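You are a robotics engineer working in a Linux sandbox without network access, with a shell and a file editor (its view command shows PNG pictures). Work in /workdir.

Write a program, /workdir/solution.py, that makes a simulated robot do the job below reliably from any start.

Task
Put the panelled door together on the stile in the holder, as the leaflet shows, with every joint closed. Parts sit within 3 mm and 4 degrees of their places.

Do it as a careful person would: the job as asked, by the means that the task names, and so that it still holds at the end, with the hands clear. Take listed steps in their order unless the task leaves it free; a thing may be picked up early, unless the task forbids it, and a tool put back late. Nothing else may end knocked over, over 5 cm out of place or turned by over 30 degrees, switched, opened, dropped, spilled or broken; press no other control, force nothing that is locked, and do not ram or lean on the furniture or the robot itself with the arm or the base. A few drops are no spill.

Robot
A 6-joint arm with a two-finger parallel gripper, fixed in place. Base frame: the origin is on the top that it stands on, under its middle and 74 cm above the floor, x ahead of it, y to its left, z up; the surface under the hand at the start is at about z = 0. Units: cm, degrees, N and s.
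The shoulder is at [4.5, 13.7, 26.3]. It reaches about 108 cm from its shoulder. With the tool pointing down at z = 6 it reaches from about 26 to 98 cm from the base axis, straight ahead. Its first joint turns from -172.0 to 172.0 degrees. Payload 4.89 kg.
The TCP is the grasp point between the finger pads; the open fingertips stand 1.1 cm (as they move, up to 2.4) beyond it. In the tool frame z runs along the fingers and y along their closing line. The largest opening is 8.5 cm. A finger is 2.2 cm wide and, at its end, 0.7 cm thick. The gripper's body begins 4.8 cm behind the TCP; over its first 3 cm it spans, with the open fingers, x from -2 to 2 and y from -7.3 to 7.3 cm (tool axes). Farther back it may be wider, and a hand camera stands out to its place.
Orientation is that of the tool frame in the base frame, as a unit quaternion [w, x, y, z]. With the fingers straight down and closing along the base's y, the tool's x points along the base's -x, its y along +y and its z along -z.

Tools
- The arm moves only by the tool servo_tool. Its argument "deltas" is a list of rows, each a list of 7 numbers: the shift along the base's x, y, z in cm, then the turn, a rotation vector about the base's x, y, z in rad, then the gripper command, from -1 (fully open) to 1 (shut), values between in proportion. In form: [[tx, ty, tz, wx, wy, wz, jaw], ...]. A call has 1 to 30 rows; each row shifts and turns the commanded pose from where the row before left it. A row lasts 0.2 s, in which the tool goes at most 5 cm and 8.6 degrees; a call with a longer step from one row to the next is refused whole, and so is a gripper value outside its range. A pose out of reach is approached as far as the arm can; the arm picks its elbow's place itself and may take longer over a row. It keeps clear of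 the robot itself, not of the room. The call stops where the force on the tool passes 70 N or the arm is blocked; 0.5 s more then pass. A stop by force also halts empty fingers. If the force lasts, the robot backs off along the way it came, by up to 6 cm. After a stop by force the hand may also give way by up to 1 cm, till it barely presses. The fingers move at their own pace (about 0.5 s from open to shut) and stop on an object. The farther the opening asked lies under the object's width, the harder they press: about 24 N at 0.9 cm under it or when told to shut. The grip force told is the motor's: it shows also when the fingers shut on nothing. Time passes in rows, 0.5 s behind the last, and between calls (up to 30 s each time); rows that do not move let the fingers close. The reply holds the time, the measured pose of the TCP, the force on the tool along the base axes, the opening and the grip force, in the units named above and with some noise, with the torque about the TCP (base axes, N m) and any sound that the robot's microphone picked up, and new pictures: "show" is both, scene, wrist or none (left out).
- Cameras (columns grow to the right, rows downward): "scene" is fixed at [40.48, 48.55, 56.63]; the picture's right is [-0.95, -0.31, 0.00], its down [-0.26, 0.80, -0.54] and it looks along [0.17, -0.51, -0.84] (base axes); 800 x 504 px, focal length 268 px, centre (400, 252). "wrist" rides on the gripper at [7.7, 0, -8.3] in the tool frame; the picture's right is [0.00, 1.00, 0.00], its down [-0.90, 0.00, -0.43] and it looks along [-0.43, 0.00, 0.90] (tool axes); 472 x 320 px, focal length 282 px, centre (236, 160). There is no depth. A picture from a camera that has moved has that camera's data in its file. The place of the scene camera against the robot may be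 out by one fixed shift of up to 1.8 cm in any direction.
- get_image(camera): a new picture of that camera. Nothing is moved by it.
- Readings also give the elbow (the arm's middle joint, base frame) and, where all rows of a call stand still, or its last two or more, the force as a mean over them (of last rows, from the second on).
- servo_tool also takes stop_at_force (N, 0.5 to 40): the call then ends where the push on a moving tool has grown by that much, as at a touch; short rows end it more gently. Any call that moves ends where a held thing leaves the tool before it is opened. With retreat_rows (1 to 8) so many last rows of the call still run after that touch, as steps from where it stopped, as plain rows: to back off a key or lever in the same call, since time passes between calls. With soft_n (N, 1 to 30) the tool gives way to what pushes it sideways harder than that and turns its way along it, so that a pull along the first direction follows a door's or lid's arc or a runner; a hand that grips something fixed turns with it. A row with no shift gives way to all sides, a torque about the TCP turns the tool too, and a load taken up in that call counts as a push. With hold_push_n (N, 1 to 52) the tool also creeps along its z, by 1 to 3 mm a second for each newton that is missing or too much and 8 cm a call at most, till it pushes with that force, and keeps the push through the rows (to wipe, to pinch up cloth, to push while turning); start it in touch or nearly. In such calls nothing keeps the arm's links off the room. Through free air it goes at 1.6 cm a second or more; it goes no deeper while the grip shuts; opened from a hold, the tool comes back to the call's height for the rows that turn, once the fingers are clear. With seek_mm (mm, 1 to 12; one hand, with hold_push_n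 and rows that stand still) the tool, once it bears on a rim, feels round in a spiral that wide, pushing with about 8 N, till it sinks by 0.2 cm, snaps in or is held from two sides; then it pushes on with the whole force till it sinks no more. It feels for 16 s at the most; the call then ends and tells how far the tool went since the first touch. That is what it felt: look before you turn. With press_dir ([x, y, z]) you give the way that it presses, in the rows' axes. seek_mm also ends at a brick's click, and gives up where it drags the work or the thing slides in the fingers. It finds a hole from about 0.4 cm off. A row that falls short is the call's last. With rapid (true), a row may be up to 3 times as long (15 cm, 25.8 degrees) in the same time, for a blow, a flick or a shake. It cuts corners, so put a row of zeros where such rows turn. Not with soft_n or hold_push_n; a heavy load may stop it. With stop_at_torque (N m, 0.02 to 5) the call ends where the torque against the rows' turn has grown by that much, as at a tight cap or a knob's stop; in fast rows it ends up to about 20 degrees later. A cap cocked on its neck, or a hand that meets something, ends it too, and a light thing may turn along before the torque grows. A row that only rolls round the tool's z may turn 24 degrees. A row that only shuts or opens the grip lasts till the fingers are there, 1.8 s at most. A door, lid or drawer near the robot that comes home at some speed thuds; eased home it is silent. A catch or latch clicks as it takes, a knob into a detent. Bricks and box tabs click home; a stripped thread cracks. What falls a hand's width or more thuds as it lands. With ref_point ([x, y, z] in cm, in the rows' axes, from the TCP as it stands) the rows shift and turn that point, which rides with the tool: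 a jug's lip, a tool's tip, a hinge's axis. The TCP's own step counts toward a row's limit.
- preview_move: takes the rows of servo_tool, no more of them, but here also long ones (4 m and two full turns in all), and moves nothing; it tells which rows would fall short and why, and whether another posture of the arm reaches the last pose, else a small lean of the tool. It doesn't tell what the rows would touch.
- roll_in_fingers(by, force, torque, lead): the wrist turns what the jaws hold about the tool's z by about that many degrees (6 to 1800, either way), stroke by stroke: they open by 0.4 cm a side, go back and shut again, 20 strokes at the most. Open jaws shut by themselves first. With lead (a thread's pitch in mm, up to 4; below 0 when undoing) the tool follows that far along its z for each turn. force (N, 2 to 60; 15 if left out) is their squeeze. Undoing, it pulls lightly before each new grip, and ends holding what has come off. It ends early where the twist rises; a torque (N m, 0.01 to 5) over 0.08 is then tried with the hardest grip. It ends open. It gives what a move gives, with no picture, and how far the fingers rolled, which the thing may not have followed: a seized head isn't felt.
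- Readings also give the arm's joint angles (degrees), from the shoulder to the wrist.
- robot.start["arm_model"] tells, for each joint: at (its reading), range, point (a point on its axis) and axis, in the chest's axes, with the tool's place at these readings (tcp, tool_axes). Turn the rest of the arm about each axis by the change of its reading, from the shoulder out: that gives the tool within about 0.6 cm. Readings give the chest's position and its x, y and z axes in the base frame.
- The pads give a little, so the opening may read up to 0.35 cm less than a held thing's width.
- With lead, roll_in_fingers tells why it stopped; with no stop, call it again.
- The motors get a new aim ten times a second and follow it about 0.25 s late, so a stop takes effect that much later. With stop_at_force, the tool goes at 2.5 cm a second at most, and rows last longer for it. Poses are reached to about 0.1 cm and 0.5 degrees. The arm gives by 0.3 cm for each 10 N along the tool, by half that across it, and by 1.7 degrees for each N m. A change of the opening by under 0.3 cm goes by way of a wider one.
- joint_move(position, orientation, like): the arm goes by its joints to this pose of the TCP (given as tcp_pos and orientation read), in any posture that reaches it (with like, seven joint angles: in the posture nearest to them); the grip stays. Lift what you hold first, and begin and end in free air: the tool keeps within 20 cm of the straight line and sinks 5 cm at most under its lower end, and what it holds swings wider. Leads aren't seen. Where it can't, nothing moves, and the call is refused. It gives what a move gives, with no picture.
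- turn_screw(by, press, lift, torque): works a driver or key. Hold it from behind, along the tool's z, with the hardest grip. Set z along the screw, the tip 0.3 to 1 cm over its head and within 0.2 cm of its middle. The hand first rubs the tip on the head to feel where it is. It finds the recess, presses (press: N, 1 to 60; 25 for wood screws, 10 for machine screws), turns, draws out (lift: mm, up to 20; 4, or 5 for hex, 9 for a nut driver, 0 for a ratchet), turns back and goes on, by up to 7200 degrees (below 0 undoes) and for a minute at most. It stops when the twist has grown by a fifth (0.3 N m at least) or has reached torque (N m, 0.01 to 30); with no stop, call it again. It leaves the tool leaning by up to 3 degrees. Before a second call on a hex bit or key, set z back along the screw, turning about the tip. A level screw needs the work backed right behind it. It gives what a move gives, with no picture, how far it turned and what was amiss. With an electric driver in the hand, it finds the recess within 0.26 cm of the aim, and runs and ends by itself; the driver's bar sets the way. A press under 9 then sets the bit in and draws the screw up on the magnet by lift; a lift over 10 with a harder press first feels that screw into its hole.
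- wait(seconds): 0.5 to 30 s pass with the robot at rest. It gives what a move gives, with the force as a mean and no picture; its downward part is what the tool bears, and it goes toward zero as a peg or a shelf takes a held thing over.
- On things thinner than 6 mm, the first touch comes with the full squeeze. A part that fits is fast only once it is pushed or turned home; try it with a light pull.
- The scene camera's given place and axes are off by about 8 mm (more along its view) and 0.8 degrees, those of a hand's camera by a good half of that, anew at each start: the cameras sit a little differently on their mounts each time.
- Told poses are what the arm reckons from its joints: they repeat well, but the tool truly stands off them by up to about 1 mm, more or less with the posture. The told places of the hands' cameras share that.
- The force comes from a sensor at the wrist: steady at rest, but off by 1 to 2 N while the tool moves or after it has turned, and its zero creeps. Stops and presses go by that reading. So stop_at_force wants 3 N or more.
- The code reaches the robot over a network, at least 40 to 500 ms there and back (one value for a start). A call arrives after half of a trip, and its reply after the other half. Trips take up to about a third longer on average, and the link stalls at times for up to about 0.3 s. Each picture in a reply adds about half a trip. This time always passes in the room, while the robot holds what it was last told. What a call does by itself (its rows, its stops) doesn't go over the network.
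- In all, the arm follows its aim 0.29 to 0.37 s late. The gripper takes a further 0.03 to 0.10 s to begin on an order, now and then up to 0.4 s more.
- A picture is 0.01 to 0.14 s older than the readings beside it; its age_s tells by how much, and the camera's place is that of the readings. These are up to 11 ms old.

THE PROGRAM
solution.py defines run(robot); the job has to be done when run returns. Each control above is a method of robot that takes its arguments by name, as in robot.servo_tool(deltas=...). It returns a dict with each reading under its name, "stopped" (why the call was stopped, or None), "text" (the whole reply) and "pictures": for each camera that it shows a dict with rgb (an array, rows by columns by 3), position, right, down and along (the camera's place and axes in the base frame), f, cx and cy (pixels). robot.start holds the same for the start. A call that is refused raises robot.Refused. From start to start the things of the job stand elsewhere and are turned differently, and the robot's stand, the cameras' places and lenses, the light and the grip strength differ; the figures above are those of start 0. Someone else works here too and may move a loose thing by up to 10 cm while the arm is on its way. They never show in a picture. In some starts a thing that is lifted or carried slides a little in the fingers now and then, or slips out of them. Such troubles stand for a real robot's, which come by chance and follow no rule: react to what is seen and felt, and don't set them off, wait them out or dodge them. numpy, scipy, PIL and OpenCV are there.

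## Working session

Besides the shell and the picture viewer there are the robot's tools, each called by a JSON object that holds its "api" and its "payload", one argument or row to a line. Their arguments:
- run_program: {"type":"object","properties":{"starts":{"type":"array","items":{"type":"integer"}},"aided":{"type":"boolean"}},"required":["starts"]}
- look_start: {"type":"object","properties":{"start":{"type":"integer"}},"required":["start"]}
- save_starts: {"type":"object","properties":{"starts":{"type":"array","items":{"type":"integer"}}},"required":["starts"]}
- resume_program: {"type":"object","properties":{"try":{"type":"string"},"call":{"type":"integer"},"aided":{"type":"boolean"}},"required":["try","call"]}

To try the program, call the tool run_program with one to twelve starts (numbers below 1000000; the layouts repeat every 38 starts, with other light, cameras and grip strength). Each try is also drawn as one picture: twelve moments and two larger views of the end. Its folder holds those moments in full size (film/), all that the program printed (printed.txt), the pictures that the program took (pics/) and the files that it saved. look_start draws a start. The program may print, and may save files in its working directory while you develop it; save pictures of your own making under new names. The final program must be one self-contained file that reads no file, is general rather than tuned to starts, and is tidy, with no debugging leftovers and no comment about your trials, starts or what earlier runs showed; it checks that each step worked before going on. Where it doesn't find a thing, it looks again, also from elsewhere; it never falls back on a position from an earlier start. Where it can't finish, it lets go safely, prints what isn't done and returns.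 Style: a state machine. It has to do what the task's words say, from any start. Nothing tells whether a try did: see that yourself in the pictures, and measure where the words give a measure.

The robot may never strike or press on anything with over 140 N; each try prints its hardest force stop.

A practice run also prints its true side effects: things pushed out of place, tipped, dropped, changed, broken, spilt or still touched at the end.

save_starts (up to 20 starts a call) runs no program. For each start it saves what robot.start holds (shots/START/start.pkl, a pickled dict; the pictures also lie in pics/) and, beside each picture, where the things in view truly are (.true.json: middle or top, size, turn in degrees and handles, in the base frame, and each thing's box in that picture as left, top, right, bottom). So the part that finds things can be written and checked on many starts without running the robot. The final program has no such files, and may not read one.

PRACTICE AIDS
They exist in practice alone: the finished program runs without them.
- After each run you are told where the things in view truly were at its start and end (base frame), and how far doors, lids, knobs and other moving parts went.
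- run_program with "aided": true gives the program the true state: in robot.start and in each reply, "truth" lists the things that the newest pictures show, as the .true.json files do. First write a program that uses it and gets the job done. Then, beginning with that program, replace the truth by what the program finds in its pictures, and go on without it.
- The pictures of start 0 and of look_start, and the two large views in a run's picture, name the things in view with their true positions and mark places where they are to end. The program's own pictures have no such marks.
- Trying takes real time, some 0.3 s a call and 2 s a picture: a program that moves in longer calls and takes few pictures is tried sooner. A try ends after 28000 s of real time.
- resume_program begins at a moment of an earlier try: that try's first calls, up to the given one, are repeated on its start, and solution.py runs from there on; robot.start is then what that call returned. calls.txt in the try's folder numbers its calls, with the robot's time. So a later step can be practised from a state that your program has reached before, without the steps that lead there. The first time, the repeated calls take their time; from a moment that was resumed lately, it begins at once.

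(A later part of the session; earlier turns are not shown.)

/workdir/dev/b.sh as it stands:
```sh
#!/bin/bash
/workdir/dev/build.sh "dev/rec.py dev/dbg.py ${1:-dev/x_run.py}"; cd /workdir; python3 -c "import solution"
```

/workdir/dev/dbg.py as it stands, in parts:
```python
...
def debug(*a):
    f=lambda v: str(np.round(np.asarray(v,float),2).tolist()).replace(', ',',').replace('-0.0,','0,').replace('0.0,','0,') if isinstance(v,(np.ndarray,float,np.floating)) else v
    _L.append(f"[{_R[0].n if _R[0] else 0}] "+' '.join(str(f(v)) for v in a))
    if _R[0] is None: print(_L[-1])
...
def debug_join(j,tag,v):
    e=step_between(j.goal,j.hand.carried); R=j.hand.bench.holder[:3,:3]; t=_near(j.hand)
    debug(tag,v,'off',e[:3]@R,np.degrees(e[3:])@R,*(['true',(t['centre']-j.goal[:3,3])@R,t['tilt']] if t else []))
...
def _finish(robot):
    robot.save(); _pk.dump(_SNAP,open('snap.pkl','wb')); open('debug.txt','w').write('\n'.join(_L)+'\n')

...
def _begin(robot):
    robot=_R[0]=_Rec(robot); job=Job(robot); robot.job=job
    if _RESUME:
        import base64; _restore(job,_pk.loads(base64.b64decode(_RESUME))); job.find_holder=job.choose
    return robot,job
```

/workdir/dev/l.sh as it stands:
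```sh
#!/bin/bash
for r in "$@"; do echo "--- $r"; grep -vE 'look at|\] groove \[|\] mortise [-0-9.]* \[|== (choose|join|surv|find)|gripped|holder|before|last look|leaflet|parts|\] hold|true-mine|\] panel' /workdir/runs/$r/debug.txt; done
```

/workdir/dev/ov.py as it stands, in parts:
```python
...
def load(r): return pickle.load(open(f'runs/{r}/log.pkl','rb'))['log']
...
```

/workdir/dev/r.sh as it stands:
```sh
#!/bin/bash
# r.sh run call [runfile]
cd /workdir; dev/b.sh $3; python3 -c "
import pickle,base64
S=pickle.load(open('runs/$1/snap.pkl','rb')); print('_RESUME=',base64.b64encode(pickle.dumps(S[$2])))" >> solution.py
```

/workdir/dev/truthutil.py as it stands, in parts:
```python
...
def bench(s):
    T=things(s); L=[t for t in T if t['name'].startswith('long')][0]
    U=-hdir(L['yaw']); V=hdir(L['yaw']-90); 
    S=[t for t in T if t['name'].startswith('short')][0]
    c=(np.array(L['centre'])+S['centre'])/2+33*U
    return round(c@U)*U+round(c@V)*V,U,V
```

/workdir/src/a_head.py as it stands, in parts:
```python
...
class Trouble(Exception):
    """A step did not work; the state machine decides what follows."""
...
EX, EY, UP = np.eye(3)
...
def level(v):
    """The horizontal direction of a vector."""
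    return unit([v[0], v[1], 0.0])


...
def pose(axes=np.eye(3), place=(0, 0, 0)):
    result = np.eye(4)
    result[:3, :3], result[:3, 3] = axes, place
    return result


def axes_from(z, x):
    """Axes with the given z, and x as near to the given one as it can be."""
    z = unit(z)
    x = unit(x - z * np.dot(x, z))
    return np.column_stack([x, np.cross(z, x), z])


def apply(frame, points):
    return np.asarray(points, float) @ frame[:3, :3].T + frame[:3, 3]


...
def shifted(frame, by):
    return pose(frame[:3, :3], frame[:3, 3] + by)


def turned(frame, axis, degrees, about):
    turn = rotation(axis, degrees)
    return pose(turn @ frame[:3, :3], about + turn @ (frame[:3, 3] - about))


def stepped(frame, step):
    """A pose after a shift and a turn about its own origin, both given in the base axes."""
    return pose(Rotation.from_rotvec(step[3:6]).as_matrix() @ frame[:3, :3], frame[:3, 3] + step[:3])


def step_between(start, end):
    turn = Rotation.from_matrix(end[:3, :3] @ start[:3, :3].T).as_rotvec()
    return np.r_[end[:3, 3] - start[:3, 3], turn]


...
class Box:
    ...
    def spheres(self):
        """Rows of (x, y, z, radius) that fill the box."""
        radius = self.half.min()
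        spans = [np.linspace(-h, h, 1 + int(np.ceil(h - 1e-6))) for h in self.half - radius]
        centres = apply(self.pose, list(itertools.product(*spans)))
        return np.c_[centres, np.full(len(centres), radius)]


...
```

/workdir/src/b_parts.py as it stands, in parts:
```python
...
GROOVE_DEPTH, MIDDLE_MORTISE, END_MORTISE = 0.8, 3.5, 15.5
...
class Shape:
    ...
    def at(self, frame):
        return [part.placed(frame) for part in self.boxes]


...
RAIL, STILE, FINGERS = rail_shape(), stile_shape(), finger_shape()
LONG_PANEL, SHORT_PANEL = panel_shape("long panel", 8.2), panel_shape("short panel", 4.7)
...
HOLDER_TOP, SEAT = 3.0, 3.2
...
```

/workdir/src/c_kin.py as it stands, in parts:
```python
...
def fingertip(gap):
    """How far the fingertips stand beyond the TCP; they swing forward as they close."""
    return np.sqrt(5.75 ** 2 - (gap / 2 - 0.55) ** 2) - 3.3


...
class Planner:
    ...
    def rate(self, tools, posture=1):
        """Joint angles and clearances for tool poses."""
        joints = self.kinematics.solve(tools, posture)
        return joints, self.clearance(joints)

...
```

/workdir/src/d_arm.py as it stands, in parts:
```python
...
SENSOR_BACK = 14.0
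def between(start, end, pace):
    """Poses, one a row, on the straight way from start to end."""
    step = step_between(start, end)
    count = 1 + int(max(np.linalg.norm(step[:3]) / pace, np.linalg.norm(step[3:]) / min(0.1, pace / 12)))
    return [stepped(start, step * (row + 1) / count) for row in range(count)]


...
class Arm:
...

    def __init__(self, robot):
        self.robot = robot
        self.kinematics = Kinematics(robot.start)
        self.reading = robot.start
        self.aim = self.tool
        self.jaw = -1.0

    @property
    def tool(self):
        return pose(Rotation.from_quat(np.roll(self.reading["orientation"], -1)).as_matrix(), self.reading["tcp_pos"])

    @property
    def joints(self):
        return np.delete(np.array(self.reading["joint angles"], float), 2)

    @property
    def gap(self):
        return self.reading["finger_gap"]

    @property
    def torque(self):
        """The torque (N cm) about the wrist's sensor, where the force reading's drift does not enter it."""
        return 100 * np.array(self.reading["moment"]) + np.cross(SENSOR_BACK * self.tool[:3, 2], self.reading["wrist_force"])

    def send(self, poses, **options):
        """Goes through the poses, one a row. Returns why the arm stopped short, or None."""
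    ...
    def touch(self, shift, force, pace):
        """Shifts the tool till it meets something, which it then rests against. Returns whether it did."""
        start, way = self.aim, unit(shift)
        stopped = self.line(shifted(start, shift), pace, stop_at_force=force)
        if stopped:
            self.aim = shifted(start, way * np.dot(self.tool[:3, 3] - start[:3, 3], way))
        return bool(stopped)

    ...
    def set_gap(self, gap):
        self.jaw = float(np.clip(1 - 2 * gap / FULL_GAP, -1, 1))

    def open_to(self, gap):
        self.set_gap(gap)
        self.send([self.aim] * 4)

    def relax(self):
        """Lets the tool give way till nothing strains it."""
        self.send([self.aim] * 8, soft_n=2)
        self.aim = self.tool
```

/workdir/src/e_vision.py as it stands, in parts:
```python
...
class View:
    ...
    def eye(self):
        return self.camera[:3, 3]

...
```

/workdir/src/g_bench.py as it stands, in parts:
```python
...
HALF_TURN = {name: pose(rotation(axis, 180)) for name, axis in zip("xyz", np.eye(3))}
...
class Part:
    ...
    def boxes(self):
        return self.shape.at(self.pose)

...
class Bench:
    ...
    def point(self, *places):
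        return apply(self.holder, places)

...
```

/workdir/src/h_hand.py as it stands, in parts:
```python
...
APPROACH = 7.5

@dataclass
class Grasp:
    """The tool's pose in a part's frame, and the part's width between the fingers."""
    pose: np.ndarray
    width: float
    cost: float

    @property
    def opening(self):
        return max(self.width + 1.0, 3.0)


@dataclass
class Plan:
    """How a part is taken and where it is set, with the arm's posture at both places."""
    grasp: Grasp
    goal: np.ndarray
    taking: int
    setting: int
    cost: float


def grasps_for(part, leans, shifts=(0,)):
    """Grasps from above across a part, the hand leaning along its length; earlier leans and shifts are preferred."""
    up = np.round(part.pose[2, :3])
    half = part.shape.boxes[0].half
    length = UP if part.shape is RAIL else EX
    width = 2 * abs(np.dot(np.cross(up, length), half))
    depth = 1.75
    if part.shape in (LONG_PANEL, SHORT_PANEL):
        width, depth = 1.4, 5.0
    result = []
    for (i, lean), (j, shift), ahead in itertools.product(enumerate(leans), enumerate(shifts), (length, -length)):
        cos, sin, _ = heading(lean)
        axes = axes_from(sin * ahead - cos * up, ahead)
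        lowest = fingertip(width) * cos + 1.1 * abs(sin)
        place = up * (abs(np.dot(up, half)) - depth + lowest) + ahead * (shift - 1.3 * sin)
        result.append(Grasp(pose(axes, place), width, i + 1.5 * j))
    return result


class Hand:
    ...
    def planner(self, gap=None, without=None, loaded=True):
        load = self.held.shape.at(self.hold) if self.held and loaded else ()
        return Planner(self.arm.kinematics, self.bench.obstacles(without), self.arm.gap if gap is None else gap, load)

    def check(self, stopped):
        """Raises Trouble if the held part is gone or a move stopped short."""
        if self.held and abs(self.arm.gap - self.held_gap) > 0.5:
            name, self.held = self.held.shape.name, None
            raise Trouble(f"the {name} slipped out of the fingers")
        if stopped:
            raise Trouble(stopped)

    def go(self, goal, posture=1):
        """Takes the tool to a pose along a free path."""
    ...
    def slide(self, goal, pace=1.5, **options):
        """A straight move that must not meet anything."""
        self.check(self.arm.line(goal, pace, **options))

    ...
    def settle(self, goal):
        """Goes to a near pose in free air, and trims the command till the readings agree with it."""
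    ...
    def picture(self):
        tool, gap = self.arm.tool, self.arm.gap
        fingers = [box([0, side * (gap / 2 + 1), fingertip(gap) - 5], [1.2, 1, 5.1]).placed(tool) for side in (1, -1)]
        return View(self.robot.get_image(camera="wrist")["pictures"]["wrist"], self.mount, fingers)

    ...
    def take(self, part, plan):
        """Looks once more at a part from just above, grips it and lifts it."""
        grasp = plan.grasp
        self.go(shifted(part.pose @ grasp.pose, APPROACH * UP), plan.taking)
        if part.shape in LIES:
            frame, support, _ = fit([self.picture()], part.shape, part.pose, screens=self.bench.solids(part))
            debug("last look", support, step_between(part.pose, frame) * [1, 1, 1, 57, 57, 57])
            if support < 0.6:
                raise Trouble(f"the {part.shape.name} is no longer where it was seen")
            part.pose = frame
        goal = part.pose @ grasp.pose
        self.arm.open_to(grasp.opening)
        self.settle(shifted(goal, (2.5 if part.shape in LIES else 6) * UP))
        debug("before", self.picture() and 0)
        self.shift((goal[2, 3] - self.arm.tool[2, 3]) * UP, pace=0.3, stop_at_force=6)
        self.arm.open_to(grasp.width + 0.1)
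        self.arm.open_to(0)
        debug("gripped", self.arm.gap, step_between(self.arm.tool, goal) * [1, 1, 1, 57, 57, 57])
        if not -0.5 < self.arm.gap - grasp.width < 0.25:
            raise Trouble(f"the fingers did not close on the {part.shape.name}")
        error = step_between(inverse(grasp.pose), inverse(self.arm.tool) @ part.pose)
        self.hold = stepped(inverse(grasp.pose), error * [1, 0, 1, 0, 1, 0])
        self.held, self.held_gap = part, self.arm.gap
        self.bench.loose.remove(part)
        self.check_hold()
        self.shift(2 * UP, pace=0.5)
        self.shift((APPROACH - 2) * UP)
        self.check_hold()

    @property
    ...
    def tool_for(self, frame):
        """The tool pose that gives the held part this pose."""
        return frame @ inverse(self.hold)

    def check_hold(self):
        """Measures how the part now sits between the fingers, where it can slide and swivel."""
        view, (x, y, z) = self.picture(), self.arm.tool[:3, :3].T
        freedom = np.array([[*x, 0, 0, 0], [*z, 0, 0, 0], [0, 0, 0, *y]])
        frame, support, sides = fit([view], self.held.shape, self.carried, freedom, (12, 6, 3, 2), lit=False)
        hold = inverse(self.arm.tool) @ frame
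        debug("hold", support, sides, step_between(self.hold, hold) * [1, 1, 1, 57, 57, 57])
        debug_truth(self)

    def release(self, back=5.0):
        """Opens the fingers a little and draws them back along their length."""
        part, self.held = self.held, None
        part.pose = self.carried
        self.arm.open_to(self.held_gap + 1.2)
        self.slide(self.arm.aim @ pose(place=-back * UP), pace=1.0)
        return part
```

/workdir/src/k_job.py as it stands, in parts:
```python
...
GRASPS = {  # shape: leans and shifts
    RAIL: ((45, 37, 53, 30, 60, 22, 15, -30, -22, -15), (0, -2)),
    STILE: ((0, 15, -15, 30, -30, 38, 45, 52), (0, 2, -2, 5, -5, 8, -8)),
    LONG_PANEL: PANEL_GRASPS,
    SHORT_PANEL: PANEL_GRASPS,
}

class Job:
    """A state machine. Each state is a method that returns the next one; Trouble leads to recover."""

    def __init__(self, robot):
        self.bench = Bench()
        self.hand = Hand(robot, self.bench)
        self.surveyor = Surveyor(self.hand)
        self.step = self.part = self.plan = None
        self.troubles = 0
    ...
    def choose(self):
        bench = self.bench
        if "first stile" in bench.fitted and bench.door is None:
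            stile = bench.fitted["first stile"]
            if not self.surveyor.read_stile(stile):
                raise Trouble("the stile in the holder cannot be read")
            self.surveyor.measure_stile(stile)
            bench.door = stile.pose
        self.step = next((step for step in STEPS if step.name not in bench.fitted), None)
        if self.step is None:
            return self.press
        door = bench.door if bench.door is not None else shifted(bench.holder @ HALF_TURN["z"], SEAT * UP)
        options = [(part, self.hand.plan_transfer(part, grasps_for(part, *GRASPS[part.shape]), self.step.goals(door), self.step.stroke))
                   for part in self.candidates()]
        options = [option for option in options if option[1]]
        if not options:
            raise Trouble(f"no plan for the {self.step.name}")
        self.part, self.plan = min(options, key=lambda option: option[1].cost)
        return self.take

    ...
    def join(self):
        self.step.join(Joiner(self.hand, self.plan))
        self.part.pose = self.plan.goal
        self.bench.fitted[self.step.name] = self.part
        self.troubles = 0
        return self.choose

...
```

View /workdir/start0/pics/000_scene.png

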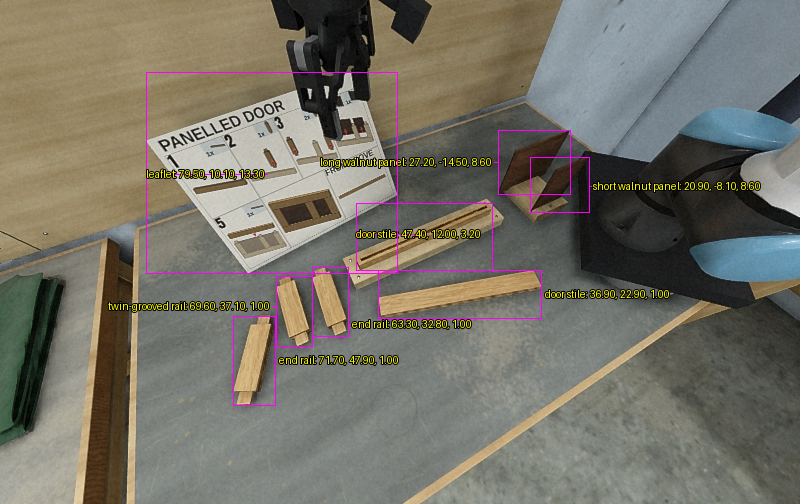

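```bash
cd /workdir && cp -r src src_bak_021 && cat > src/j_join.py <<'EOF'
# ---------------------------------------------------------------------------------------------
# Making the joints, by touch
# ---------------------------------------------------------------------------------------------

TENON = 2.0
SLOT_DEPTH = HOLDER_TOP + 2 - SEAT
SLIDE = 2.0  # room left for a part that has slid in the fingers
CREEP = 0.12


def to_and_fro(step, count):
    """0, +step, -step, +2 step, -2 step and so on."""
    return [0.0] + [side * step * n for n in range(1, count + 1) for side in (1, -1)]


class Joiner:
    """Brings the held part into its place, the goal."""

    def __init__(self, hand, plan):
        self.hand, self.arm, self.plan, self.goal = hand, hand.arm, plan, plan.goal
        self.along, self.through = hand.bench.holder[:3, :2].T

    @property
    def height(self):
        return self.arm.tool[2, 3]

    @property
    def beyond(self):
        """The direction through the door in which the fingers point."""
        return np.copysign(1, np.dot(self.hand.tool_for(self.goal)[:3, 2], self.through)) * self.through

    def hover(self, frame):
        self.hand.go(self.hand.tool_for(shifted(frame, UP)), self.plan.setting)
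        self.hand.settle(self.hand.tool_for(frame))
        debug_join(self, "hover", 0)

    def gauge(self, axis, limit):
        """A test of whether the part has come to bear on something, by its weight and by the torque about an axis."""
        self.hand.slide(self.arm.aim, rest=3)
        weight, torque = self.arm.weight, self.arm.torque
        return debug_gauge(self, weight, torque, axis, lambda: weight - self.arm.weight > 2.5 or abs(np.dot(self.arm.torque - torque, axis)) > limit)

    def small_steps(self, end):
        """Tool poses from here to an end pose, between which no point of the part moves far."""
        points = self.hand.held.shape.at(self.hand.hold)[0].spheres()[:, :3]
        count = 1 + int(np.linalg.norm(apply(end, points) - apply(self.arm.aim, points), axis=1).max() / CREEP)
        return [stepped(self.arm.aim, step_between(self.arm.aim, end) * n / count) for n in range(count + 1)]

    def creep(self, shift, bears):
        """Shifts the part in small steps till it bears on something, and goes one step back. Returns whether it did."""
        way = self.small_steps(shifted(self.arm.aim, shift))
        for before, step in zip(way, way[1:]):
            self.hand.slide(step, rest=3)
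            if bears():
                self.hand.slide(before)
                debug_join(self, "crept", 0)
                return True
        return False

    def feel_in(self, end, offsets, bears):
        """Moves the part in small steps; where it bears on something, it backs off and goes on with the next offset."""
        way, reached = self.small_steps(end), 1
        for tried, offset in enumerate(offsets):
            rows = [offset @ step for step in way[max(reached - 3, 0):reached]]
            rows = rows[:1] * 2 + rows
            for reached in range(reached, len(way)):
                self.hand.check(self.arm.send(rows + [offset @ way[reached]] * 4))
                rows = []
                if bears():
                    self.hand.slide(offset @ way[max(reached - 3, 0)])
                    break
            else:
                debug_join(self, "felt in", tried)
                return
        raise Trouble(f"the {self.hand.held.shape.name} does not find its way in")

    def rub(self, stride, count, dither):
        """Moves on stride by stride under a light push, to and fro against sticking. Returns how far the part dropped."""
        base, top = self.arm.aim, self.height
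        for _ in range(count + 3):
            before, caught = self.height, top - self.height > 0.15
            self.arm.aim = base = shifted(base, (self.height - base[2, 3]) * UP)
            rows = [shifted(base, (not caught) * stride * n / 8 + dither * np.sin(n * np.pi / 4)) for n in range(1, 9)]
            self.hand.check(self.arm.send(rows, hold_push_n=4, press_dir=[0, 0, -1]))
            base = rows[-1]
            if caught and before - self.height < 0.05:
                break
        debug_join(self, "rub", _)
        self.arm.relax()
        return top - self.height

    def seat(self, force):
        """Pushes the part down as far as it goes, giving way to the joint wherever it binds."""
        for _ in range(10):
            before = self.height
            self.hand.touch(-4 * UP, force, pace=0.2)
            self.arm.relax()
            if before - self.height < 0.05:
                break
        debug_join(self, "seat", _)

    def first_stile(self):
        """One end goes in first, wiped across the slot till it drops; the rest follows like a scissor blade."""
        hand, foot = self.hand, self.goal[:3, 3] + 17.5 * self.along - 2 * UP
        tilted = shifted(turned(self.goal, self.through, 4.5, foot), 0.6 * self.through - SLIDE * self.along)
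        self.hover(shifted(tilted, (SLOT_DEPTH + SLIDE) * UP))
        rests_on_rim = self.gauge(self.through, 12)
        if not self.creep(-(SLIDE + 1) * UP, rests_on_rim):
            raise Trouble("the stile does not meet the holder")
        start = shifted(self.arm.aim, -0.6 * self.through)
        turns = [self.arm.aim] + [shifted(start, 0.35 * (-1) ** n * (n < 6) * self.through - 0.12 * n * UP) for n in range(7)]
        hand.check(self.arm.send([row for a, b in zip(turns, turns[1:]) for row in between(a, b, 0.1)]))
        hand.shift(-0.5 * UP, pace=CREEP)
        debug_join(self, "wiped", 0)
        if not hand.touch(2 * SLIDE * self.along, 8, pace=0.1):
            raise Trouble("the stile's end does not drop into the holder")
        debug_join(self, "wall", 0)
        hand.slide(turned(shifted(self.arm.aim, 0.08 * self.along), self.through, -4.5, foot + 0.6 * UP), pace=0.06)
        debug_join(self, "level", 0)
        self.seat(15)
        hand.release()

    def rail(self):
        """The tenon is set on a lip of the stile, rubbed across it into the groove, and along that into the mortise."""
        hand, beyond = self.hand, self.beyond
        inward = -np.sign(np.dot(self.goal[:3, 3] - hand.bench.holder[:3, 3], self.along)) * self.along
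        self.hover(shifted(self.goal, (TENON + 1.5) * UP + 0.6 * inward + 0.55 * beyond))
        above = self.arm.aim
        for tried in range(3):
            if hand.touch(-2.1 * UP, 3) and self.height > above[2, 3] - 1.85:
                break
            hand.slide(shifted(above, -0.6 * tried * beyond))
            hand.shift(-0.6 * beyond)
        lip = self.height
        if not 0.4 < self.rub(-0.08 * beyond, 20, 0.25 * inward) < 1.3:
            raise Trouble("the rail does not find the groove")
        self.rub(-0.15 * inward, 7, 0.1 * inward)
        self.seat(20)
        if lip - self.height < TENON - 0.6:
            raise Trouble("the rail does not find the mortise")
        hand.release()

    def panel(self):
        """The panel passes between the rails' upper tenons, finds both grooves and slides down them."""
        middle, half_width = self.goal[:3, 3], self.hand.held.shape.boxes[0].half[0]
        self.hover(shifted(self.goal, (12 + GROOVE_DEPTH + TENON + SLIDE) * UP))
        bears = self.gauge(self.through, 12)
        sideways = [pose(place=shift * self.along) for shift in to_and_fro(0.3, 6)]
        self.feel_in(shifted(self.arm.aim, -(SLIDE + 0.5) * UP), sideways, bears)
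        pairs = sorted(itertools.product(to_and_fro(0.12, 4), to_and_fro(0.08, 2)), key=lambda p: np.hypot(p[0], 3 * p[1]))
        across = [shifted(turned(np.eye(4), UP, np.degrees(twist / half_width), middle), shift * self.through)
                  for shift, twist in pairs]
        self.feel_in(shifted(self.arm.aim, -(TENON + 0.2) * UP), across, bears)
        self.seat(10)
        self.hand.release(7)

    def closing_stile(self):
        """The groove is hung on the tenons one after the other, as deep as the finger under the stile allows."""
        hand, arm, beyond = self.hand, self.arm, self.beyond
        outward, slope = self.goal[:3, 0], np.cross(UP, self.goal[:3, 0])
        first, middle = apply(self.goal, [(END_MORTISE, 0, 0), (MIDDLE_MORTISE, 0, 0)])
        tilted = turned(shifted(self.goal, TENON * UP), slope, 2.4, first)
        self.hover(shifted(tilted, 0.6 * UP + SLIDE * outward - 0.8 * beyond))
        bears = self.gauge(slope, 16)
        if not self.creep(-1.1 * UP, bears):
            hand.shift(0.5 * UP)
        hand.shift(0.25 * UP)
        self.feel_in(shifted(arm.aim, -0.65 * UP), [pose(place=0.16 * n * beyond) for n in range(9)], bears)

        def tip_down(degrees, sink, twists, pivot, limit):
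            end = shifted(turned(arm.aim, slope, -degrees, first), -sink * UP)
            past_first = self.gauge(level(first - arm.sensor), limit)
            self.feel_in(end, [turned(np.eye(4), UP, twist, pivot) for twist in twists], past_first)

        tip_down(0.7, 0.25, to_and_fro(0.7, 3), first, 16)
        if not self.creep(-(2 * SLIDE + 0.5) * outward, self.gauge(UP, 24 * abs(np.dot(arm.tool[:3, 2], beyond)))):
            raise Trouble("the tenons are not in the stile's groove")
        tip_down(1.5, -0.12, to_and_fro(0.45, 4), (first + middle) / 2, 28)
        hand.held = None
        arm.set_gap(hand.held_gap + 0.5)
        hand.shift(0.2 * UP + 0.3 * outward, rest=4)
        hand.shift(-4 * beyond, pace=0.15)
        hand.slide(arm.aim @ pose(place=-3 * UP))


EOF
python3 - <<'EOF'
import re
p='/workdir/src/d_arm.py'; s=open(p).read()
s=s.replace('''    @property
    def torque(self):''','''    @property
    def sensor(self):
        return apply(self.tool, -SENSOR_BACK * UP)

    @property
    def weight(self):
        return -self.reading.get("mean force", self.reading["wrist_force"])[2]

    @property
    def torque(self):''')
open(p,'w').write(s)
p='/workdir/src/h_hand.py'; s=open(p).read()
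s=s.replace('''        self.check_hold()
        self.shift(2 * UP, pace=0.5)
        self.shift((APPROACH - 2) * UP)
        self.check_hold()
''','''        self.shift(2 * UP, pace=0.5)
        self.shift((APPROACH - 2) * UP)
''')
a=s.index('    def check_hold'); b=s.index('    def release')
s=s[:a]+s[b:]
s=s.replace('        debug("before", self.picture() and 0)\n','')
open(p,'w').write(s)
open('/workdir/dev/dbg.py','a').write('''
def debug_gauge(j,w,t,axis,f):
    def g():
        r=f(); R=j.hand.bench.holder[:3,:3]; e=step_between(j.goal,j.hand.carried)
        debug('  g',int(r),round(w-j.arm.weight,1),round(float((j.arm.torque-t)@axis)),((j.arm.torque-t)@R).round().astype(int).tolist(),e[:3]@R,np.degrees(e[3:])@R)
        return r
    return g
''')
s=open('/workdir/dev/l.sh').read().replace("look at|","look at|\\]   g |"); open('/workdir/dev/l.sh','w').write(s)
EOF
grep -m2 -n "mean force" runs/02*/log.pkl | head -2; python3 - <<'EOF'
import pickle
L=pickle.load(open('/workdir/runs/020_start1/log.pkl','rb'))['log']
for e in L:
    if 'mean force' in e['last']['text']: print(e['last']); break
EOF
dev/r.sh 020_start1 302
```

```text
{'stopped': None, 'text': "clock: 68.2\ntcp_pos: [48.79, -3.96, 4.61]\norientation: [0.0, -0.407, 0.913, 0.0]\nwrist_force: [-0.4, -0.2, 0.8]\nmean force: [-0.02, 0.32, 1.06]\nmoment: [0.18, -0.1, 0.12]\nfinger_gap: 2.0\ngripper_force: 38.1\njoint angles: [-23.5, 23.2, 0.0, 135.8, 159.0, 90.0, -71.5]\nelbow: [21.6, -6.0, 65.41]\njoints allow a turn about the tool's z of: [240.0, -100.0]\nchest position: [0.01, -0.01, 26.3]\nchest axes: [[1.0, 0.0, 0.0], [0.0, 1.0, 0.0], [0.0, 0.0, 1.0]]", 'clock': 68.2, 'tcp_pos': [48.79, -3.96, 4.61], 'orientation': [0.0, -0.407, 0.913, 0.0], 'wrist_force': [-0.4, -0.2, 0.8], 'mean force': [-0.02, 0.32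, 1.06], 'moment': [0.18, -0.1, 0.12], 'finger_gap': 2.0, 'gripper_force': 38.1, 'joint angles': [-23.5, 23.2, 0.0, 135.8, 159.0, 90.0, -71.5], 'elbow': [21.6, -6.0, 65.41], "joints allow a turn about the tool's z of": [240.0, -100.0], 'chest position': [0.01, -0.01, 26.3], 'chest axes': [[1.0, 0.0, 0.0], [0.0, 1.0, 0.0], [0.0, 0.0, 1.0]]}grep: runs/020_start1/log.pkl: binary file matches
grep: runs/020_start7/log.pkl: binary file matches
grep: runs/021_start1/log.pkl: binary file matches
```

{"api": "resume_program", "payload": {
  "try": "020_start1",
  "call": 302,
  "aided": true
}}

```text
start 1: the program ran to its end; ended at 751 s after 49 calls; force stops 0; side effects: door stile is still touched; door rail mid is still touched; picture: runs/022_start1/film.png
truly, at the start (base frame, cm): door stile middle [33.1, 7.2, 1.0], turned -121.0 degrees; end rail middle [55.5, 29.7, 1.0], turned -127.0 degrees; end rail middle [79.1, 36.8, 1.0], turned -167.0 degrees; twin-grooved rail middle [73.8, 27.6, 1.0], turned -133.0 degrees; long walnut panel middle [27.2, -21.6, 8.6], turned -135.0 degrees; short walnut panel middle [20.9, -15.2, 8.6], turned -135.0 degrees; door stile middle [48.8, -4.0, 2.0], turned -132.0 degrees; leaflet middle [82.9, 4.5, 13.3], turned -139.0 degrees
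truly, at the end (base frame, cm): door stile middle [45.7, 3.5, 21.9], turned 45.0 degrees; end rail middle [36.2, -5.9, 11.2], turned 45.0 degrees; end rail middle [58.2, 16.1, 11.2], turned -135.0 degrees; twin-grooved rail middle [44.7, 2.7, 11.2], turned 45.0 degrees; long walnut panel middle [51.5, 9.4, 11.2], turned -135.0 degrees; short walnut panel middle [40.4, -1.7, 11.2], turned 45.0 degrees; door stile middle [47.3, 5.0, 3.2], turned -135.0 degrees; leaflet middle [82.9, 4.5, 13.3], turned -139.0 degrees
join: the stile does not find its way in
```

```bash
cd /workdir && cat runs/022_start1/debug.txt | tail -32; tail -4 runs/022_start1/trace.txt | cut -c1-250
```

```text
[0] == choose 
[3] look at stile 1.0 [-0.01,0.01,0,0,0,0.01]
[3] == take closing stile 2.57 1.0 1.0 [0.26,0.97,0.0]
[5] last look 1.0 [-0.07,0.05,0,0,0,-0.03]
[12] gripped 4.0 [-0.04,-0.08,-0.06,-0.42,-0.01,-0.12]
[14] == join closing stile
[19] hover 0 off [-2.11,-0.8,3.29] [-0.33,-2.52,-0.47] true [-2.09,-0.94,3.3] 178
[21]   g 0 0.4 0 [1, 0, 0] [-2.12,-0.8,3.15] [-0.33,-2.52,-0.47]
[22]   g 0 0.3 -1 [1, 1, 0] [-2.11,-0.81,3.01] [-0.33,-2.52,-0.47]
[23]   g 0 0.3 -1 [0, 1, 0] [-2.1,-0.79,2.94] [-0.33,-2.52,-0.47]
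[24]   g 0 0.2 -1 [1, 1, -1] [-2.1,-0.82,2.81] [-0.33,-2.52,-0.47]
[25]   g 0 -0.4 1 [2, -1, 0] [-2.1,-0.81,2.68] [-0.33,-2.52,-0.47]
[26]   g 0 -0.3 -2 [4, 2, -1] [-2.11,-0.83,2.61] [-0.36,-2.41,-0.37]
[27]   g 1 1.5 -19 [30, 19, -2] [-2.1,-0.81,2.5] [-0.34,-2.05,-0.37]
[28] crept 0 off [-2.1,-0.81,2.6] [-0.28,-2.27,-0.37] true [-2.16,-1.01,2.6] 178
[30]   g 0 0.0 0 [1, 0, -1] [-2.1,-0.8,2.68] [-0.45,-2.73,-0.39]
[31]   g 0 1.8 -16 [25, 16, -3] [-2.1,-0.82,2.62] [-0.36,-2.41,-0.37]
[32]   g 1 3.0 -30 [49, 30, -4] [-2.09,-0.8,2.53] [-0.26,-2.09,-0.39]
[34]   g 1 7.4 29 [132, -29, -8] [-2.08,-0.62,2.73] [0,-2.61,-0.39]
[36]   g 1 7.3 29 [132, -29, -7] [-2.09,-0.53,2.75] [0,-2.61,-0.39]
[38]   g 1 7.7 27 [130, -27, -9] [-2.1,-0.34,2.75] [0.07,-2.65,-0.37]
[40]   g 1 7.9 29 [131, -29, -8] [-2.1,-0.24,2.76] [0,-2.61,-0.39]
[42]   g 1 11.5 43 [191, -43, -9] [-2.11,-0.03,2.75] [0.21,-2.74,-0.37]
[44]   g 1 11.6 43 [192, -43, -11] [-2.13,0.08,2.76] [0.21,-2.74,-0.37]
[46]   g 1 13.4 45 [206, -45, -11] [-2.13,0.26,2.76] [0.21,-2.74,-0.37]
[48]   g 1 12.7 45 [205, -45, -11] [-2.13,0.41,2.75] [0.14,-2.69,-0.39]
[49] TROUBLE the stile does not find its way in
46 t=746.0 servo 9 [] p=[46.67,1.96,21.83] F=[2.2,3.1,15.2] M=[-0.22,-0.23,0.36] g=4.0/37.7  true-mine(tool)=[0.01,-0.04,-0.15] y45.0 t177 z[19.1,24.7]
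47 t=747.1 servo 1 [] p=[46.68,1.94,21.86] F=[1.8,3.1,4.6] M=[-0.32,-0.38,0.39] g=4.0/37.9  true-mine(tool)=[0.01,-0.03,-0.12] y45.0 t177 z[19.1,24.7]
48 t=749.7 servo 9 [] p=[46.57,2.06,21.83] F=[2.7,3.0,14.8] M=[-0.18,-0.2,0.42] g=4.0/37.8  true-mine(tool)=[0.01,-0.05,-0.15] y45.0 t177 z[19.1,24.7]
49 t=750.9 servo 1 [] p=[46.57,2.05,21.87] F=[1.9,2.3,4.7] M=[-0.25,-0.31,0.34] g=4.0/38.0  true-mine(tool)=[0.01,-0.02,-0.14] y45.0 t177 z[19.1,24.7]
```

```bash
cd /workdir && python3 - <<'EOF'
p='/workdir/src/h_hand.py'; s=open(p).read()
s=s.replace("ahead * (shift - 1.3 * sin)","shift * length - 1.3 * sin * ahead")
s=s.replace("i + 1.5 * j))","i + j))")
open(p,'w').write(s)
p='/workdir/src/k_job.py'; s=open(p).read()
a=s.index('@dataclass'); b=s.index('class Job')
s=s[:a]+'''@dataclass
class Method:
    """How a kind of part is joined, the stroke down to its place, and the leans and shifts of the grasps for it."""
    join: callable
    stroke: tuple
    leans: tuple
    shifts: tuple


@dataclass
class Step:
    """One part of the leaflet, with its place in the door's frame and the half turns that it may have there."""
    name: str
    shape: Shape
    place: tuple
    turns: str
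    method: Method

    def goals(self, door):
        return [door @ pose(place=self.place) @ HALF_TURN.get(turn, np.eye(4)) for turn in self.turns]


STILE_LEANS = (0, 15, -15, 30, -30, 38, 45, 52)
INTO_HOLDER = Method(Joiner.first_stile, (7, 0), STILE_LEANS, (0, 2, -2, 5, -5, 8, -8))
INTO_MORTISE = Method(Joiner.rail, (5, 0), (45, 37, 53, 30, 60, 22, 15, -30, -22, -15), (0, 2, -2))
INTO_GROOVES = Method(Joiner.panel, (18, 0), (0, 15, -15, 22, 30), (0, 1.5, -1.5))
ONTO_TENONS = Method(Joiner.closing_stile, (5, 2.2), STILE_LEANS, (-2.5, -5, -8, 7.5))
STEPS = [
    Step("first stile", STILE, (0, 0, 0), "-", INTO_HOLDER),
    Step("middle rail", RAIL, (MIDDLE_MORTISE, 0, 8), "-xyz", INTO_MORTISE),
    Step("end rail by the short panel", RAIL, (END_MORTISE, 0, 8), "yz", INTO_MORTISE),
    Step("end rail by the long panel", RAIL, (-END_MORTISE, 0, 8), "-x", INTO_MORTISE),
    Step("long panel", LONG_PANEL, (-6, 0, 7.95), "-z", INTO_GROOVES),
    Step("short panel", SHORT_PANEL, (9.5, 0, 7.95), "-z", INTO_GROOVES),
    Step("closing stile", STILE, (0, 0, 16), "x", ONTO_TENONS),
]


'''+s[b:]
s=s.replace("grasps_for(part, *GRASPS[part.shape]), self.step.goals(door), self.step.stroke","grasps_for(part, self.step.method.leans, self.step.method.shifts), self.step.goals(door), self.step.method.stroke").replace("self.step.join(","self.step.method.join(")
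open(p,'w').write(s)
EOF
dev/r.sh 020_start1 302
```

```text
(no output)
```

{"api": "resume_program", "payload": {
  "try": "020_start1",
  "call": 302,
  "aided": true
}}

```text
start 1: the program ran to its end; ended at 782 s after 67 calls; force stops 0; side effects: door stile is still touched; picture: runs/023_start1/film.png
truly, at the start (base frame, cm): door stile middle [33.1, 7.2, 1.0], turned -121.0 degrees; end rail middle [55.5, 29.7, 1.0], turned -127.0 degrees; end rail middle [79.1, 36.8, 1.0], turned -167.0 degrees; twin-grooved rail middle [73.8, 27.6, 1.0], turned -133.0 degrees; long walnut panel middle [27.2, -21.6, 8.6], turned -135.0 degrees; short walnut panel middle [20.9, -15.2, 8.6], turned -135.0 degrees; door stile middle [48.8, -4.0, 2.0], turned -132.0 degrees; leaflet middle [82.9, 4.5, 13.3], turned -139.0 degrees
truly, at the end (base frame, cm): door stile middle [46.1, 3.1, 21.3], turned 43.0 degrees; end rail middle [36.4, -6.0, 11.2], turned 44.0 degrees; end rail middle [58.4, 15.9, 11.2], turned -135.0 degrees; twin-grooved rail middle [44.9, 2.4, 11.2], turned 45.0 degrees; long walnut panel middle [51.7, 9.2, 11.2], turned -135.0 degrees; short walnut panel middle [40.6, -1.9, 11.2], turned 44.0 degrees; door stile middle [47.4, 4.9, 3.2], turned -135.0 degrees; leaflet middle [82.9, 4.5, 13.3], turned -139.0 degrees
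join: the stile does not find its way in
```

```bash
cd /workdir && cat runs/023_start1/debug.txt | tail -n +6 | awk '!/ g 0 / || NR%3==0'
```

```text
[14] == join closing stile
[19] hover 0 off [-2.04,-0.81,3.24] [0.12,-2.76,0.11] true [-2.02,-0.87,3.3] 178
[21]   g 0 0.2 1 [1, -1, -1] [-2.07,-0.78,3.15] [0.12,-2.76,0.11]
[24]   g 0 0.7 -2 [-1, 2, 0] [-2.08,-0.8,2.82] [0.12,-2.76,0.11]
[27]   g 1 1.9 -20 [31, 20, -3] [-2.06,-0.82,2.51] [0.21,-2.11,0.03]
[28] crept 0 off [-2.05,-0.82,2.58] [0.14,-2.47,0.03] true [-2.09,-0.94,2.6] 178
[31]   g 0 -0.2 1 [1, -1, 0] [-2.04,-0.83,2.66] [0.12,-2.76,0.11]
[33]   g 1 2.6 -22 [37, 22, -3] [-2.05,-0.84,2.49] [0.25,-1.93,0.02]
[35]   g 1 1.6 -22 [36, 22, -4] [-2.03,-0.63,2.48] [0.25,-1.93,0.02]
[37]   g 1 2.3 -24 [37, 24, -4] [-2.03,-0.49,2.48] [0.31,-1.98,0.03]
[39]   g 1 2.5 -24 [38, 24, -4] [-2.03,-0.31,2.47] [0.25,-1.93,0.02]
[41]   g 1 3.7 -29 [46, 29, -5] [-2.07,-0.21,2.44] [0.28,-1.76,0.03]
[43]   g 1 3.4 -30 [46, 30, -5] [-2.08,0,2.43] [0.28,-1.76,0.03]
[45]   g 1 3.5 -28 [45, 28, 0] [-2.06,0.12,2.45] [0.23,-1.82,0.11]
[47]   g 0 0.1 1 [0, -1, 0] [-2.07,0.3,2.32] [0.17,-2.69,0.03]
[49] felt in 7 off [-2.07,0.28,2.06] [0.17,-2.69,0.03] true [-2.09,0.19,2.1] 177
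[53]   g 1 2.2 -23 [24, -12, -2] [-2.06,0.27,2.0] [0.03,-2.48,-0.23]
[55]   g 1 4.7 -60 [62, -33, -1] [-2.09,0.46,1.97] [0.09,-2.53,0.27]
[58]   g 1 0.8 -23 [23, -13, -2] [-2.09,0.12,1.9] [-0.13,-2.15,-0.87]
[60]   g 1 4.8 -76 [78, -42, -7] [-2.12,0.61,1.99] [-0.1,-2.38,1.24]
[62]   g 1 8.5 -91 [122, -32, -4] [-2.16,0.01,2.06] [0.17,-1.77,-1.53]
[64]   g 1 8.5 -83 [117, -25, -3] [-2.19,0.78,2.1] [0.25,-1.93,1.83]
[66]   g 1 9.5 -103 [132, -41, 1] [-2.17,-0.14,2.1] [0.3,-1.87,-2.18]
[67] TROUBLE the stile does not find its way in
```

```bash
cd /workdir && grep "== take" runs/023_start1/debug.txt; sed -n 49,56p runs/023_start1/trace.txt | cut -c1-200; grep -E '^\[5[0-3]\]' runs/023_start1/debug.txt; ls runs/023_start1/film
```

```text
[3] == take closing stile 4.48 1.0 1.0 [0.5,0.87,0.0]
49 t=750.6 servo 4 [] p=[48.3,3.68,21.25] F=[1.9,3.9,2.1] M=[-0.41,-0.28,0.4] g=4.0/37.4  true-mine(tool)=[0.03,-0.03,-0.08] y45.0 t177 z[18.5,24.0]
50 t=752.2 servo 4 [] p=[48.3,3.68,21.25] F=[1.1,3.7,2.3] M=[-0.44,-0.28,0.3] g=4.0/38.0  true-mine(tool)=[0.03,-0.03,-0.08] y45.0 t177 z[18.5,24.0]
51 t=754.4 servo 7 [] p=[48.3,3.67,21.22] F=[1.2,4.7,2.2] M=[-0.41,-0.27,0.36] g=4.0/38.1  true-mine(tool)=[0.03,-0.06,-0.07] y45.0 t177 z[18.4,24.0]
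52 t=756.0 servo 4 [] p=[48.31,3.67,21.18] F=[0.4,4.8,2.9] M=[-0.46,-0.26,0.25] g=4.0/37.2  true-mine(tool)=[0.02,-0.1,-0.08] y45.0 t178 z[18.5,23.8]
53 t=757.7 servo 4 [] p=[48.32,3.67,21.18] F=[0.8,4.8,4.4] M=[-0.47,-0.27,0.28] g=4.0/37.9  true-mine(tool)=[0.01,-0.0,-0.08] y45.0 t178 z[18.5,23.8]
54 t=758.7 servo 1 [] p=[48.31,3.65,21.32] F=[0.7,4.5,2.2] M=[-0.43,-0.28,0.25] g=4.0/38.0  true-mine(tool)=[0.03,-0.06,-0.06] y45.0 t178 z[18.6,24.0]
55 t=761.3 servo 9 [] p=[48.16,3.81,21.15] F=[1.2,4.4,6.9] M=[-0.39,-0.24,0.33] g=4.0/37.8  true-mine(tool)=[0.07,-0.13,-0.11] y45.0 t178 z[18.4,23.9]
56 t=762.3 servo 1 [] p=[48.18,3.79,21.34] F=[1.5,4.0,1.8] M=[-0.37,-0.27,0.37] g=4.0/38.0  true-mine(tool)=[0.05,-0.04,-0.09] y45.0 t178 z[18.6,24.0]
[51]   g 0 0.2 -1 [1, 0, 1] [-2.08,0.27,2.03] [0.17,-2.69,0.03]
[52]   g 0 0.5 -5 [7, -2, 1] [-2.07,0.27,2.0] [0.03,-2.48,-0.23]
[53]   g 1 2.2 -23 [24, -12, -2] [-2.06,0.27,2.0] [0.03,-2.48,-0.23]
00_652s.png
01_652s.png
02_690s.png
03_690s.png
04_690s.png
05_726s.png
06_726s.png
07_765s.png
08_765s.png
09_765s.png
10_782s.png
11_782s.png
```

View /workdir/runs/023_start1/film.png

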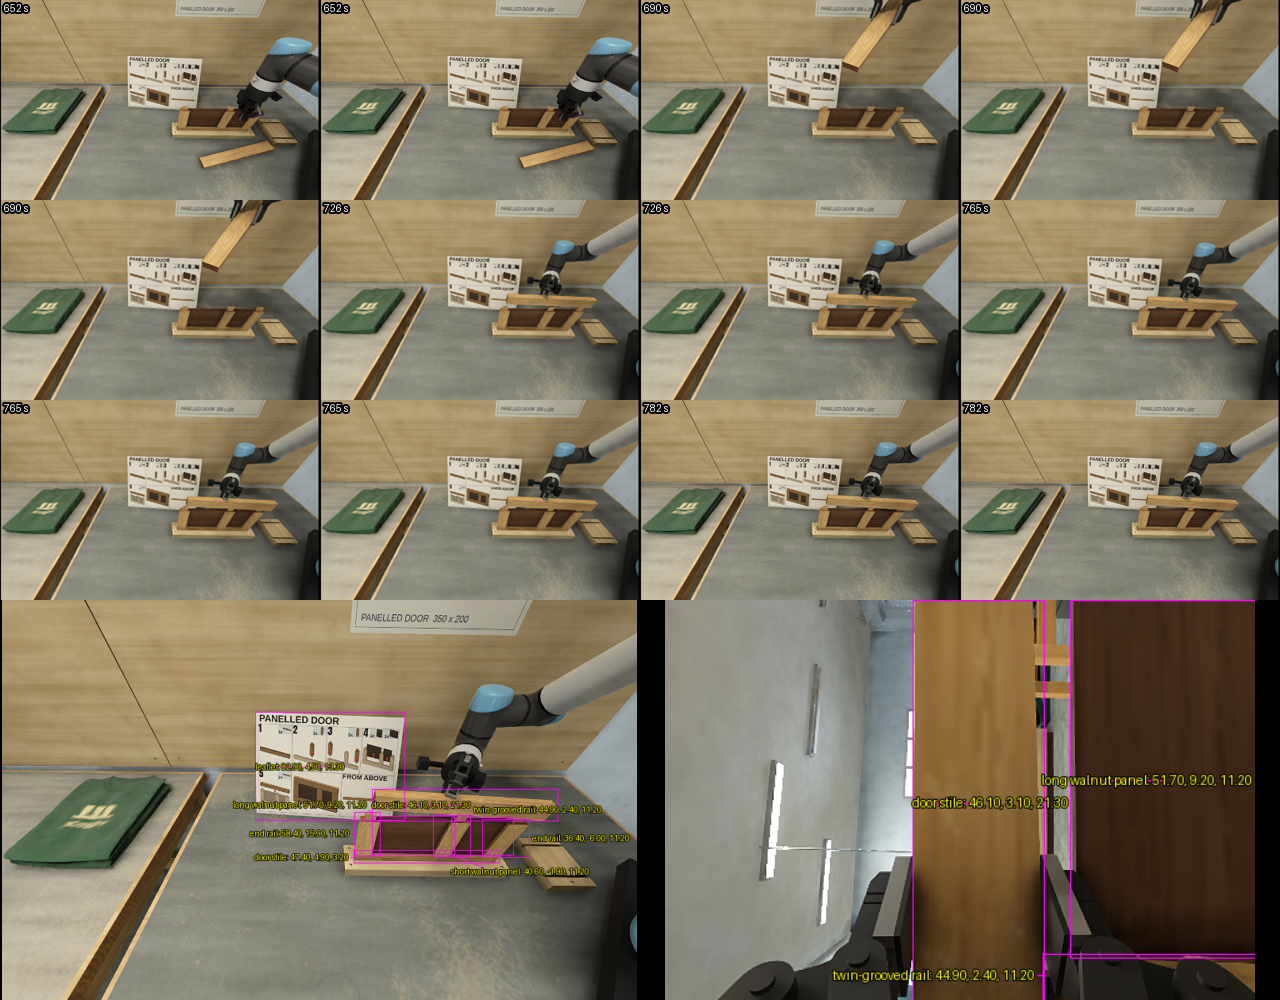

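```bash
cd /workdir && cat > dev/x_thick.py <<'EOF'
exec_=None
EOF
cat dev/x_run.py > dev/x_thick.py; cat >> dev/x_thick.py <<'EOF'
def run(robot):
    robot,job=_begin(robot); h=job.hand; a=h.arm; b=job.bench
    try:
        U,V=b.holder[:3,:2].T
        print([(t['name'],t['foot_top_z']) for t in robot.truth or []])
        a.open_to(4.0)
        z=0.26*U+0.966*V; tip=fingertip(4.0)
        for x in (U,-U):
            R=axes_from(z,x)
            def T(d,hh): return pose(R,apply(b.door,[-5,0,14.7+2+hh])+V*(d-0.25-tip*0.966-1.1*0.26))
            if h.planner().rate(T(0,4))[1][0]>0: break
        h.go(T(0,4))
        for d in (0.2,0.4,0.6,0.8,1.0,1.3,1.6,2.0):
            h.settle(T(d,2.2)); t=h.touch(-2.0*UP,3)
            print(d,t,round(a.tool[2,3]-a.gap/2-b.door[2,3]-14.7,2),a.gap)
            h.shift(1.5*UP)
    finally: _finish(robot)
EOF
dev/r.sh 020_start1 302 dev/x_thick.py
```

```text
(no output)
```

{"api": "resume_program", "payload": {
  "try": "020_start1",
  "call": 302,
  "aided": true
}}

```text
start 1: the program ran to its end; ended at 728 s after 42 calls; force stops 0; side effects: none; picture: runs/024_start1/film.png
truly, at the start (base frame, cm): door stile middle [33.1, 7.2, 1.0], turned -121.0 degrees; end rail middle [55.5, 29.7, 1.0], turned -127.0 degrees; end rail middle [79.1, 36.8, 1.0], turned -167.0 degrees; twin-grooved rail middle [73.8, 27.6, 1.0], turned -133.0 degrees; long walnut panel middle [27.2, -21.6, 8.6], turned -135.0 degrees; short walnut panel middle [20.9, -15.2, 8.6], turned -135.0 degrees; door stile middle [48.8, -4.0, 2.0], turned -132.0 degrees; leaflet middle [82.9, 4.5, 13.3], turned -139.0 degrees
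truly, at the end (base frame, cm): door stile middle [33.1, 7.2, 1.0], turned -121.0 degrees; end rail middle [36.4, -6.0, 11.2], turned 45.0 degrees; end rail middle [58.3, 15.9, 11.2], turned -135.0 degrees; twin-grooved rail middle [44.9, 2.4, 11.2], turned 45.0 degrees; long walnut panel middle [51.7, 9.2, 11.2], turned -135.0 degrees; short walnut panel middle [40.6, -1.9, 11.2], turned 45.0 degrees; door stile middle [47.4, 4.9, 3.2], turned -135.0 degrees; leaflet middle [82.9, 4.5, 13.3], turned -139.0 degrees
[('door stile', [0.0, 2.0]), ('end rail', [3.2, 19.2]), ('end rail', [3.2, 19.2]), ('twin-grooved rail', [3.2, 19.2]), ('long walnut panel', [4.4, 17.9]), ('short walnut panel', [4.4, 17.9]), ('door stile', [1.2, 5.2]), ('leaflet', [0.0, 26.5])]
0.2 False 0.08 4.0
0.4 True 0.35 4.05
0.6 True 0.72 4.0
0.8 True 0.72 4.0
1.0 True 1.22 4.0
1.3 True 1.36 4.0
1.6 True 1.39 4.0
2.0 True 1.42 4.0
```

```bash
cd /workdir && python3 - <<'EOF'
p='/workdir/src/h_hand.py'; s=open(p).read()
s=s.replace("def grasps_for(part, leans, shifts=(0,)):","def grasps_for(part, depth, leans, shifts):")
s=s.replace('''    depth = 1.75
    if part.shape in (LONG_PANEL, SHORT_PANEL):
        width, depth = 1.4, 5.0
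''','''    if part.shape in (LONG_PANEL, SHORT_PANEL):
        width = 1.4
''')
open(p,'w').write(s)
p='/workdir/src/k_job.py'; s=open(p).read()
s=s.replace('''    leans: tuple
    shifts: tuple
''','''    grasps: tuple
''').replace("and the leans and shifts of the grasps for it","and the depth, leans and shifts of its grasps")
s=s.replace("STILE_LEANS, (0, 2, -2, 5, -5, 8, -8))","(1.75, STILE_LEANS, (0, 2, -2, 5, -5, 8, -8)))").replace("(45, 37, 53, 30, 60, 22, 15, -30, -22, -15), (0, 2, -2))","(1.75, (45, 37, 53, 30, 60, 22, 15, -30, -22, -15), (0, 2, -2)))")
s=s.replace("(0, 15, -15, 22, 30), (0, 1.5, -1.5))","(5, (0, 15, -15, 22, 30), (0, 1.5, -1.5)))").replace("STILE_LEANS, (-2.5, -5, -8, 7.5))","(1.1, STILE_LEANS, (-2.5, -5, -8, 7.5)))")
s=s.replace("self.step.method.leans, self.step.method.shifts","*self.step.method.grasps")
open(p,'w').write(s)
p='/workdir/src/j_join.py'; s=open(p).read()
s=s.replace("shifted(arm.aim, -0.65 * UP)","shifted(arm.aim, -0.58 * UP)").replace("0.16 * n * beyond) for n in range(9)","0.14 * n * beyond) for n in range(12)")
open(p,'w').write(s)
EOF
dev/r.sh 020_start1 302
```

```text
(no output)
```

{"api": "resume_program", "payload": {
  "try": "020_start1",
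  "call": 302,
  "aided": true
}}

```text
start 1: the program ran to its end; ended at 882 s after 112 calls; force stops 0; side effects: none; picture: runs/025_start1/film.png
truly, at the start (base frame, cm): door stile middle [33.1, 7.2, 1.0], turned -121.0 degrees; end rail middle [55.5, 29.7, 1.0], turned -127.0 degrees; end rail middle [79.1, 36.8, 1.0], turned -167.0 degrees; twin-grooved rail middle [73.8, 27.6, 1.0], turned -133.0 degrees; long walnut panel middle [27.2, -21.6, 8.6], turned -135.0 degrees; short walnut panel middle [20.9, -15.2, 8.6], turned -135.0 degrees; door stile middle [48.8, -4.0, 2.0], turned -132.0 degrees; leaflet middle [82.9, 4.5, 13.3], turned -139.0 degrees
truly, at the end (base frame, cm): door stile middle [47.6, 5.2, 20.3], turned 45.0 degrees; end rail middle [36.4, -6.0, 11.2], turned 45.0 degrees; end rail middle [58.4, 16.0, 11.2], turned -135.0 degrees; twin-grooved rail middle [45.0, 2.6, 11.2], turned 45.0 degrees; long walnut panel middle [51.7, 9.3, 11.2], turned -135.0 degrees; short walnut panel middle [40.8, -1.6, 11.2], turned 45.0 degrees; door stile middle [47.4, 5.0, 3.2], turned -135.0 degrees; leaflet middle [82.9, 4.5, 13.3], turned -139.0 degrees
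```

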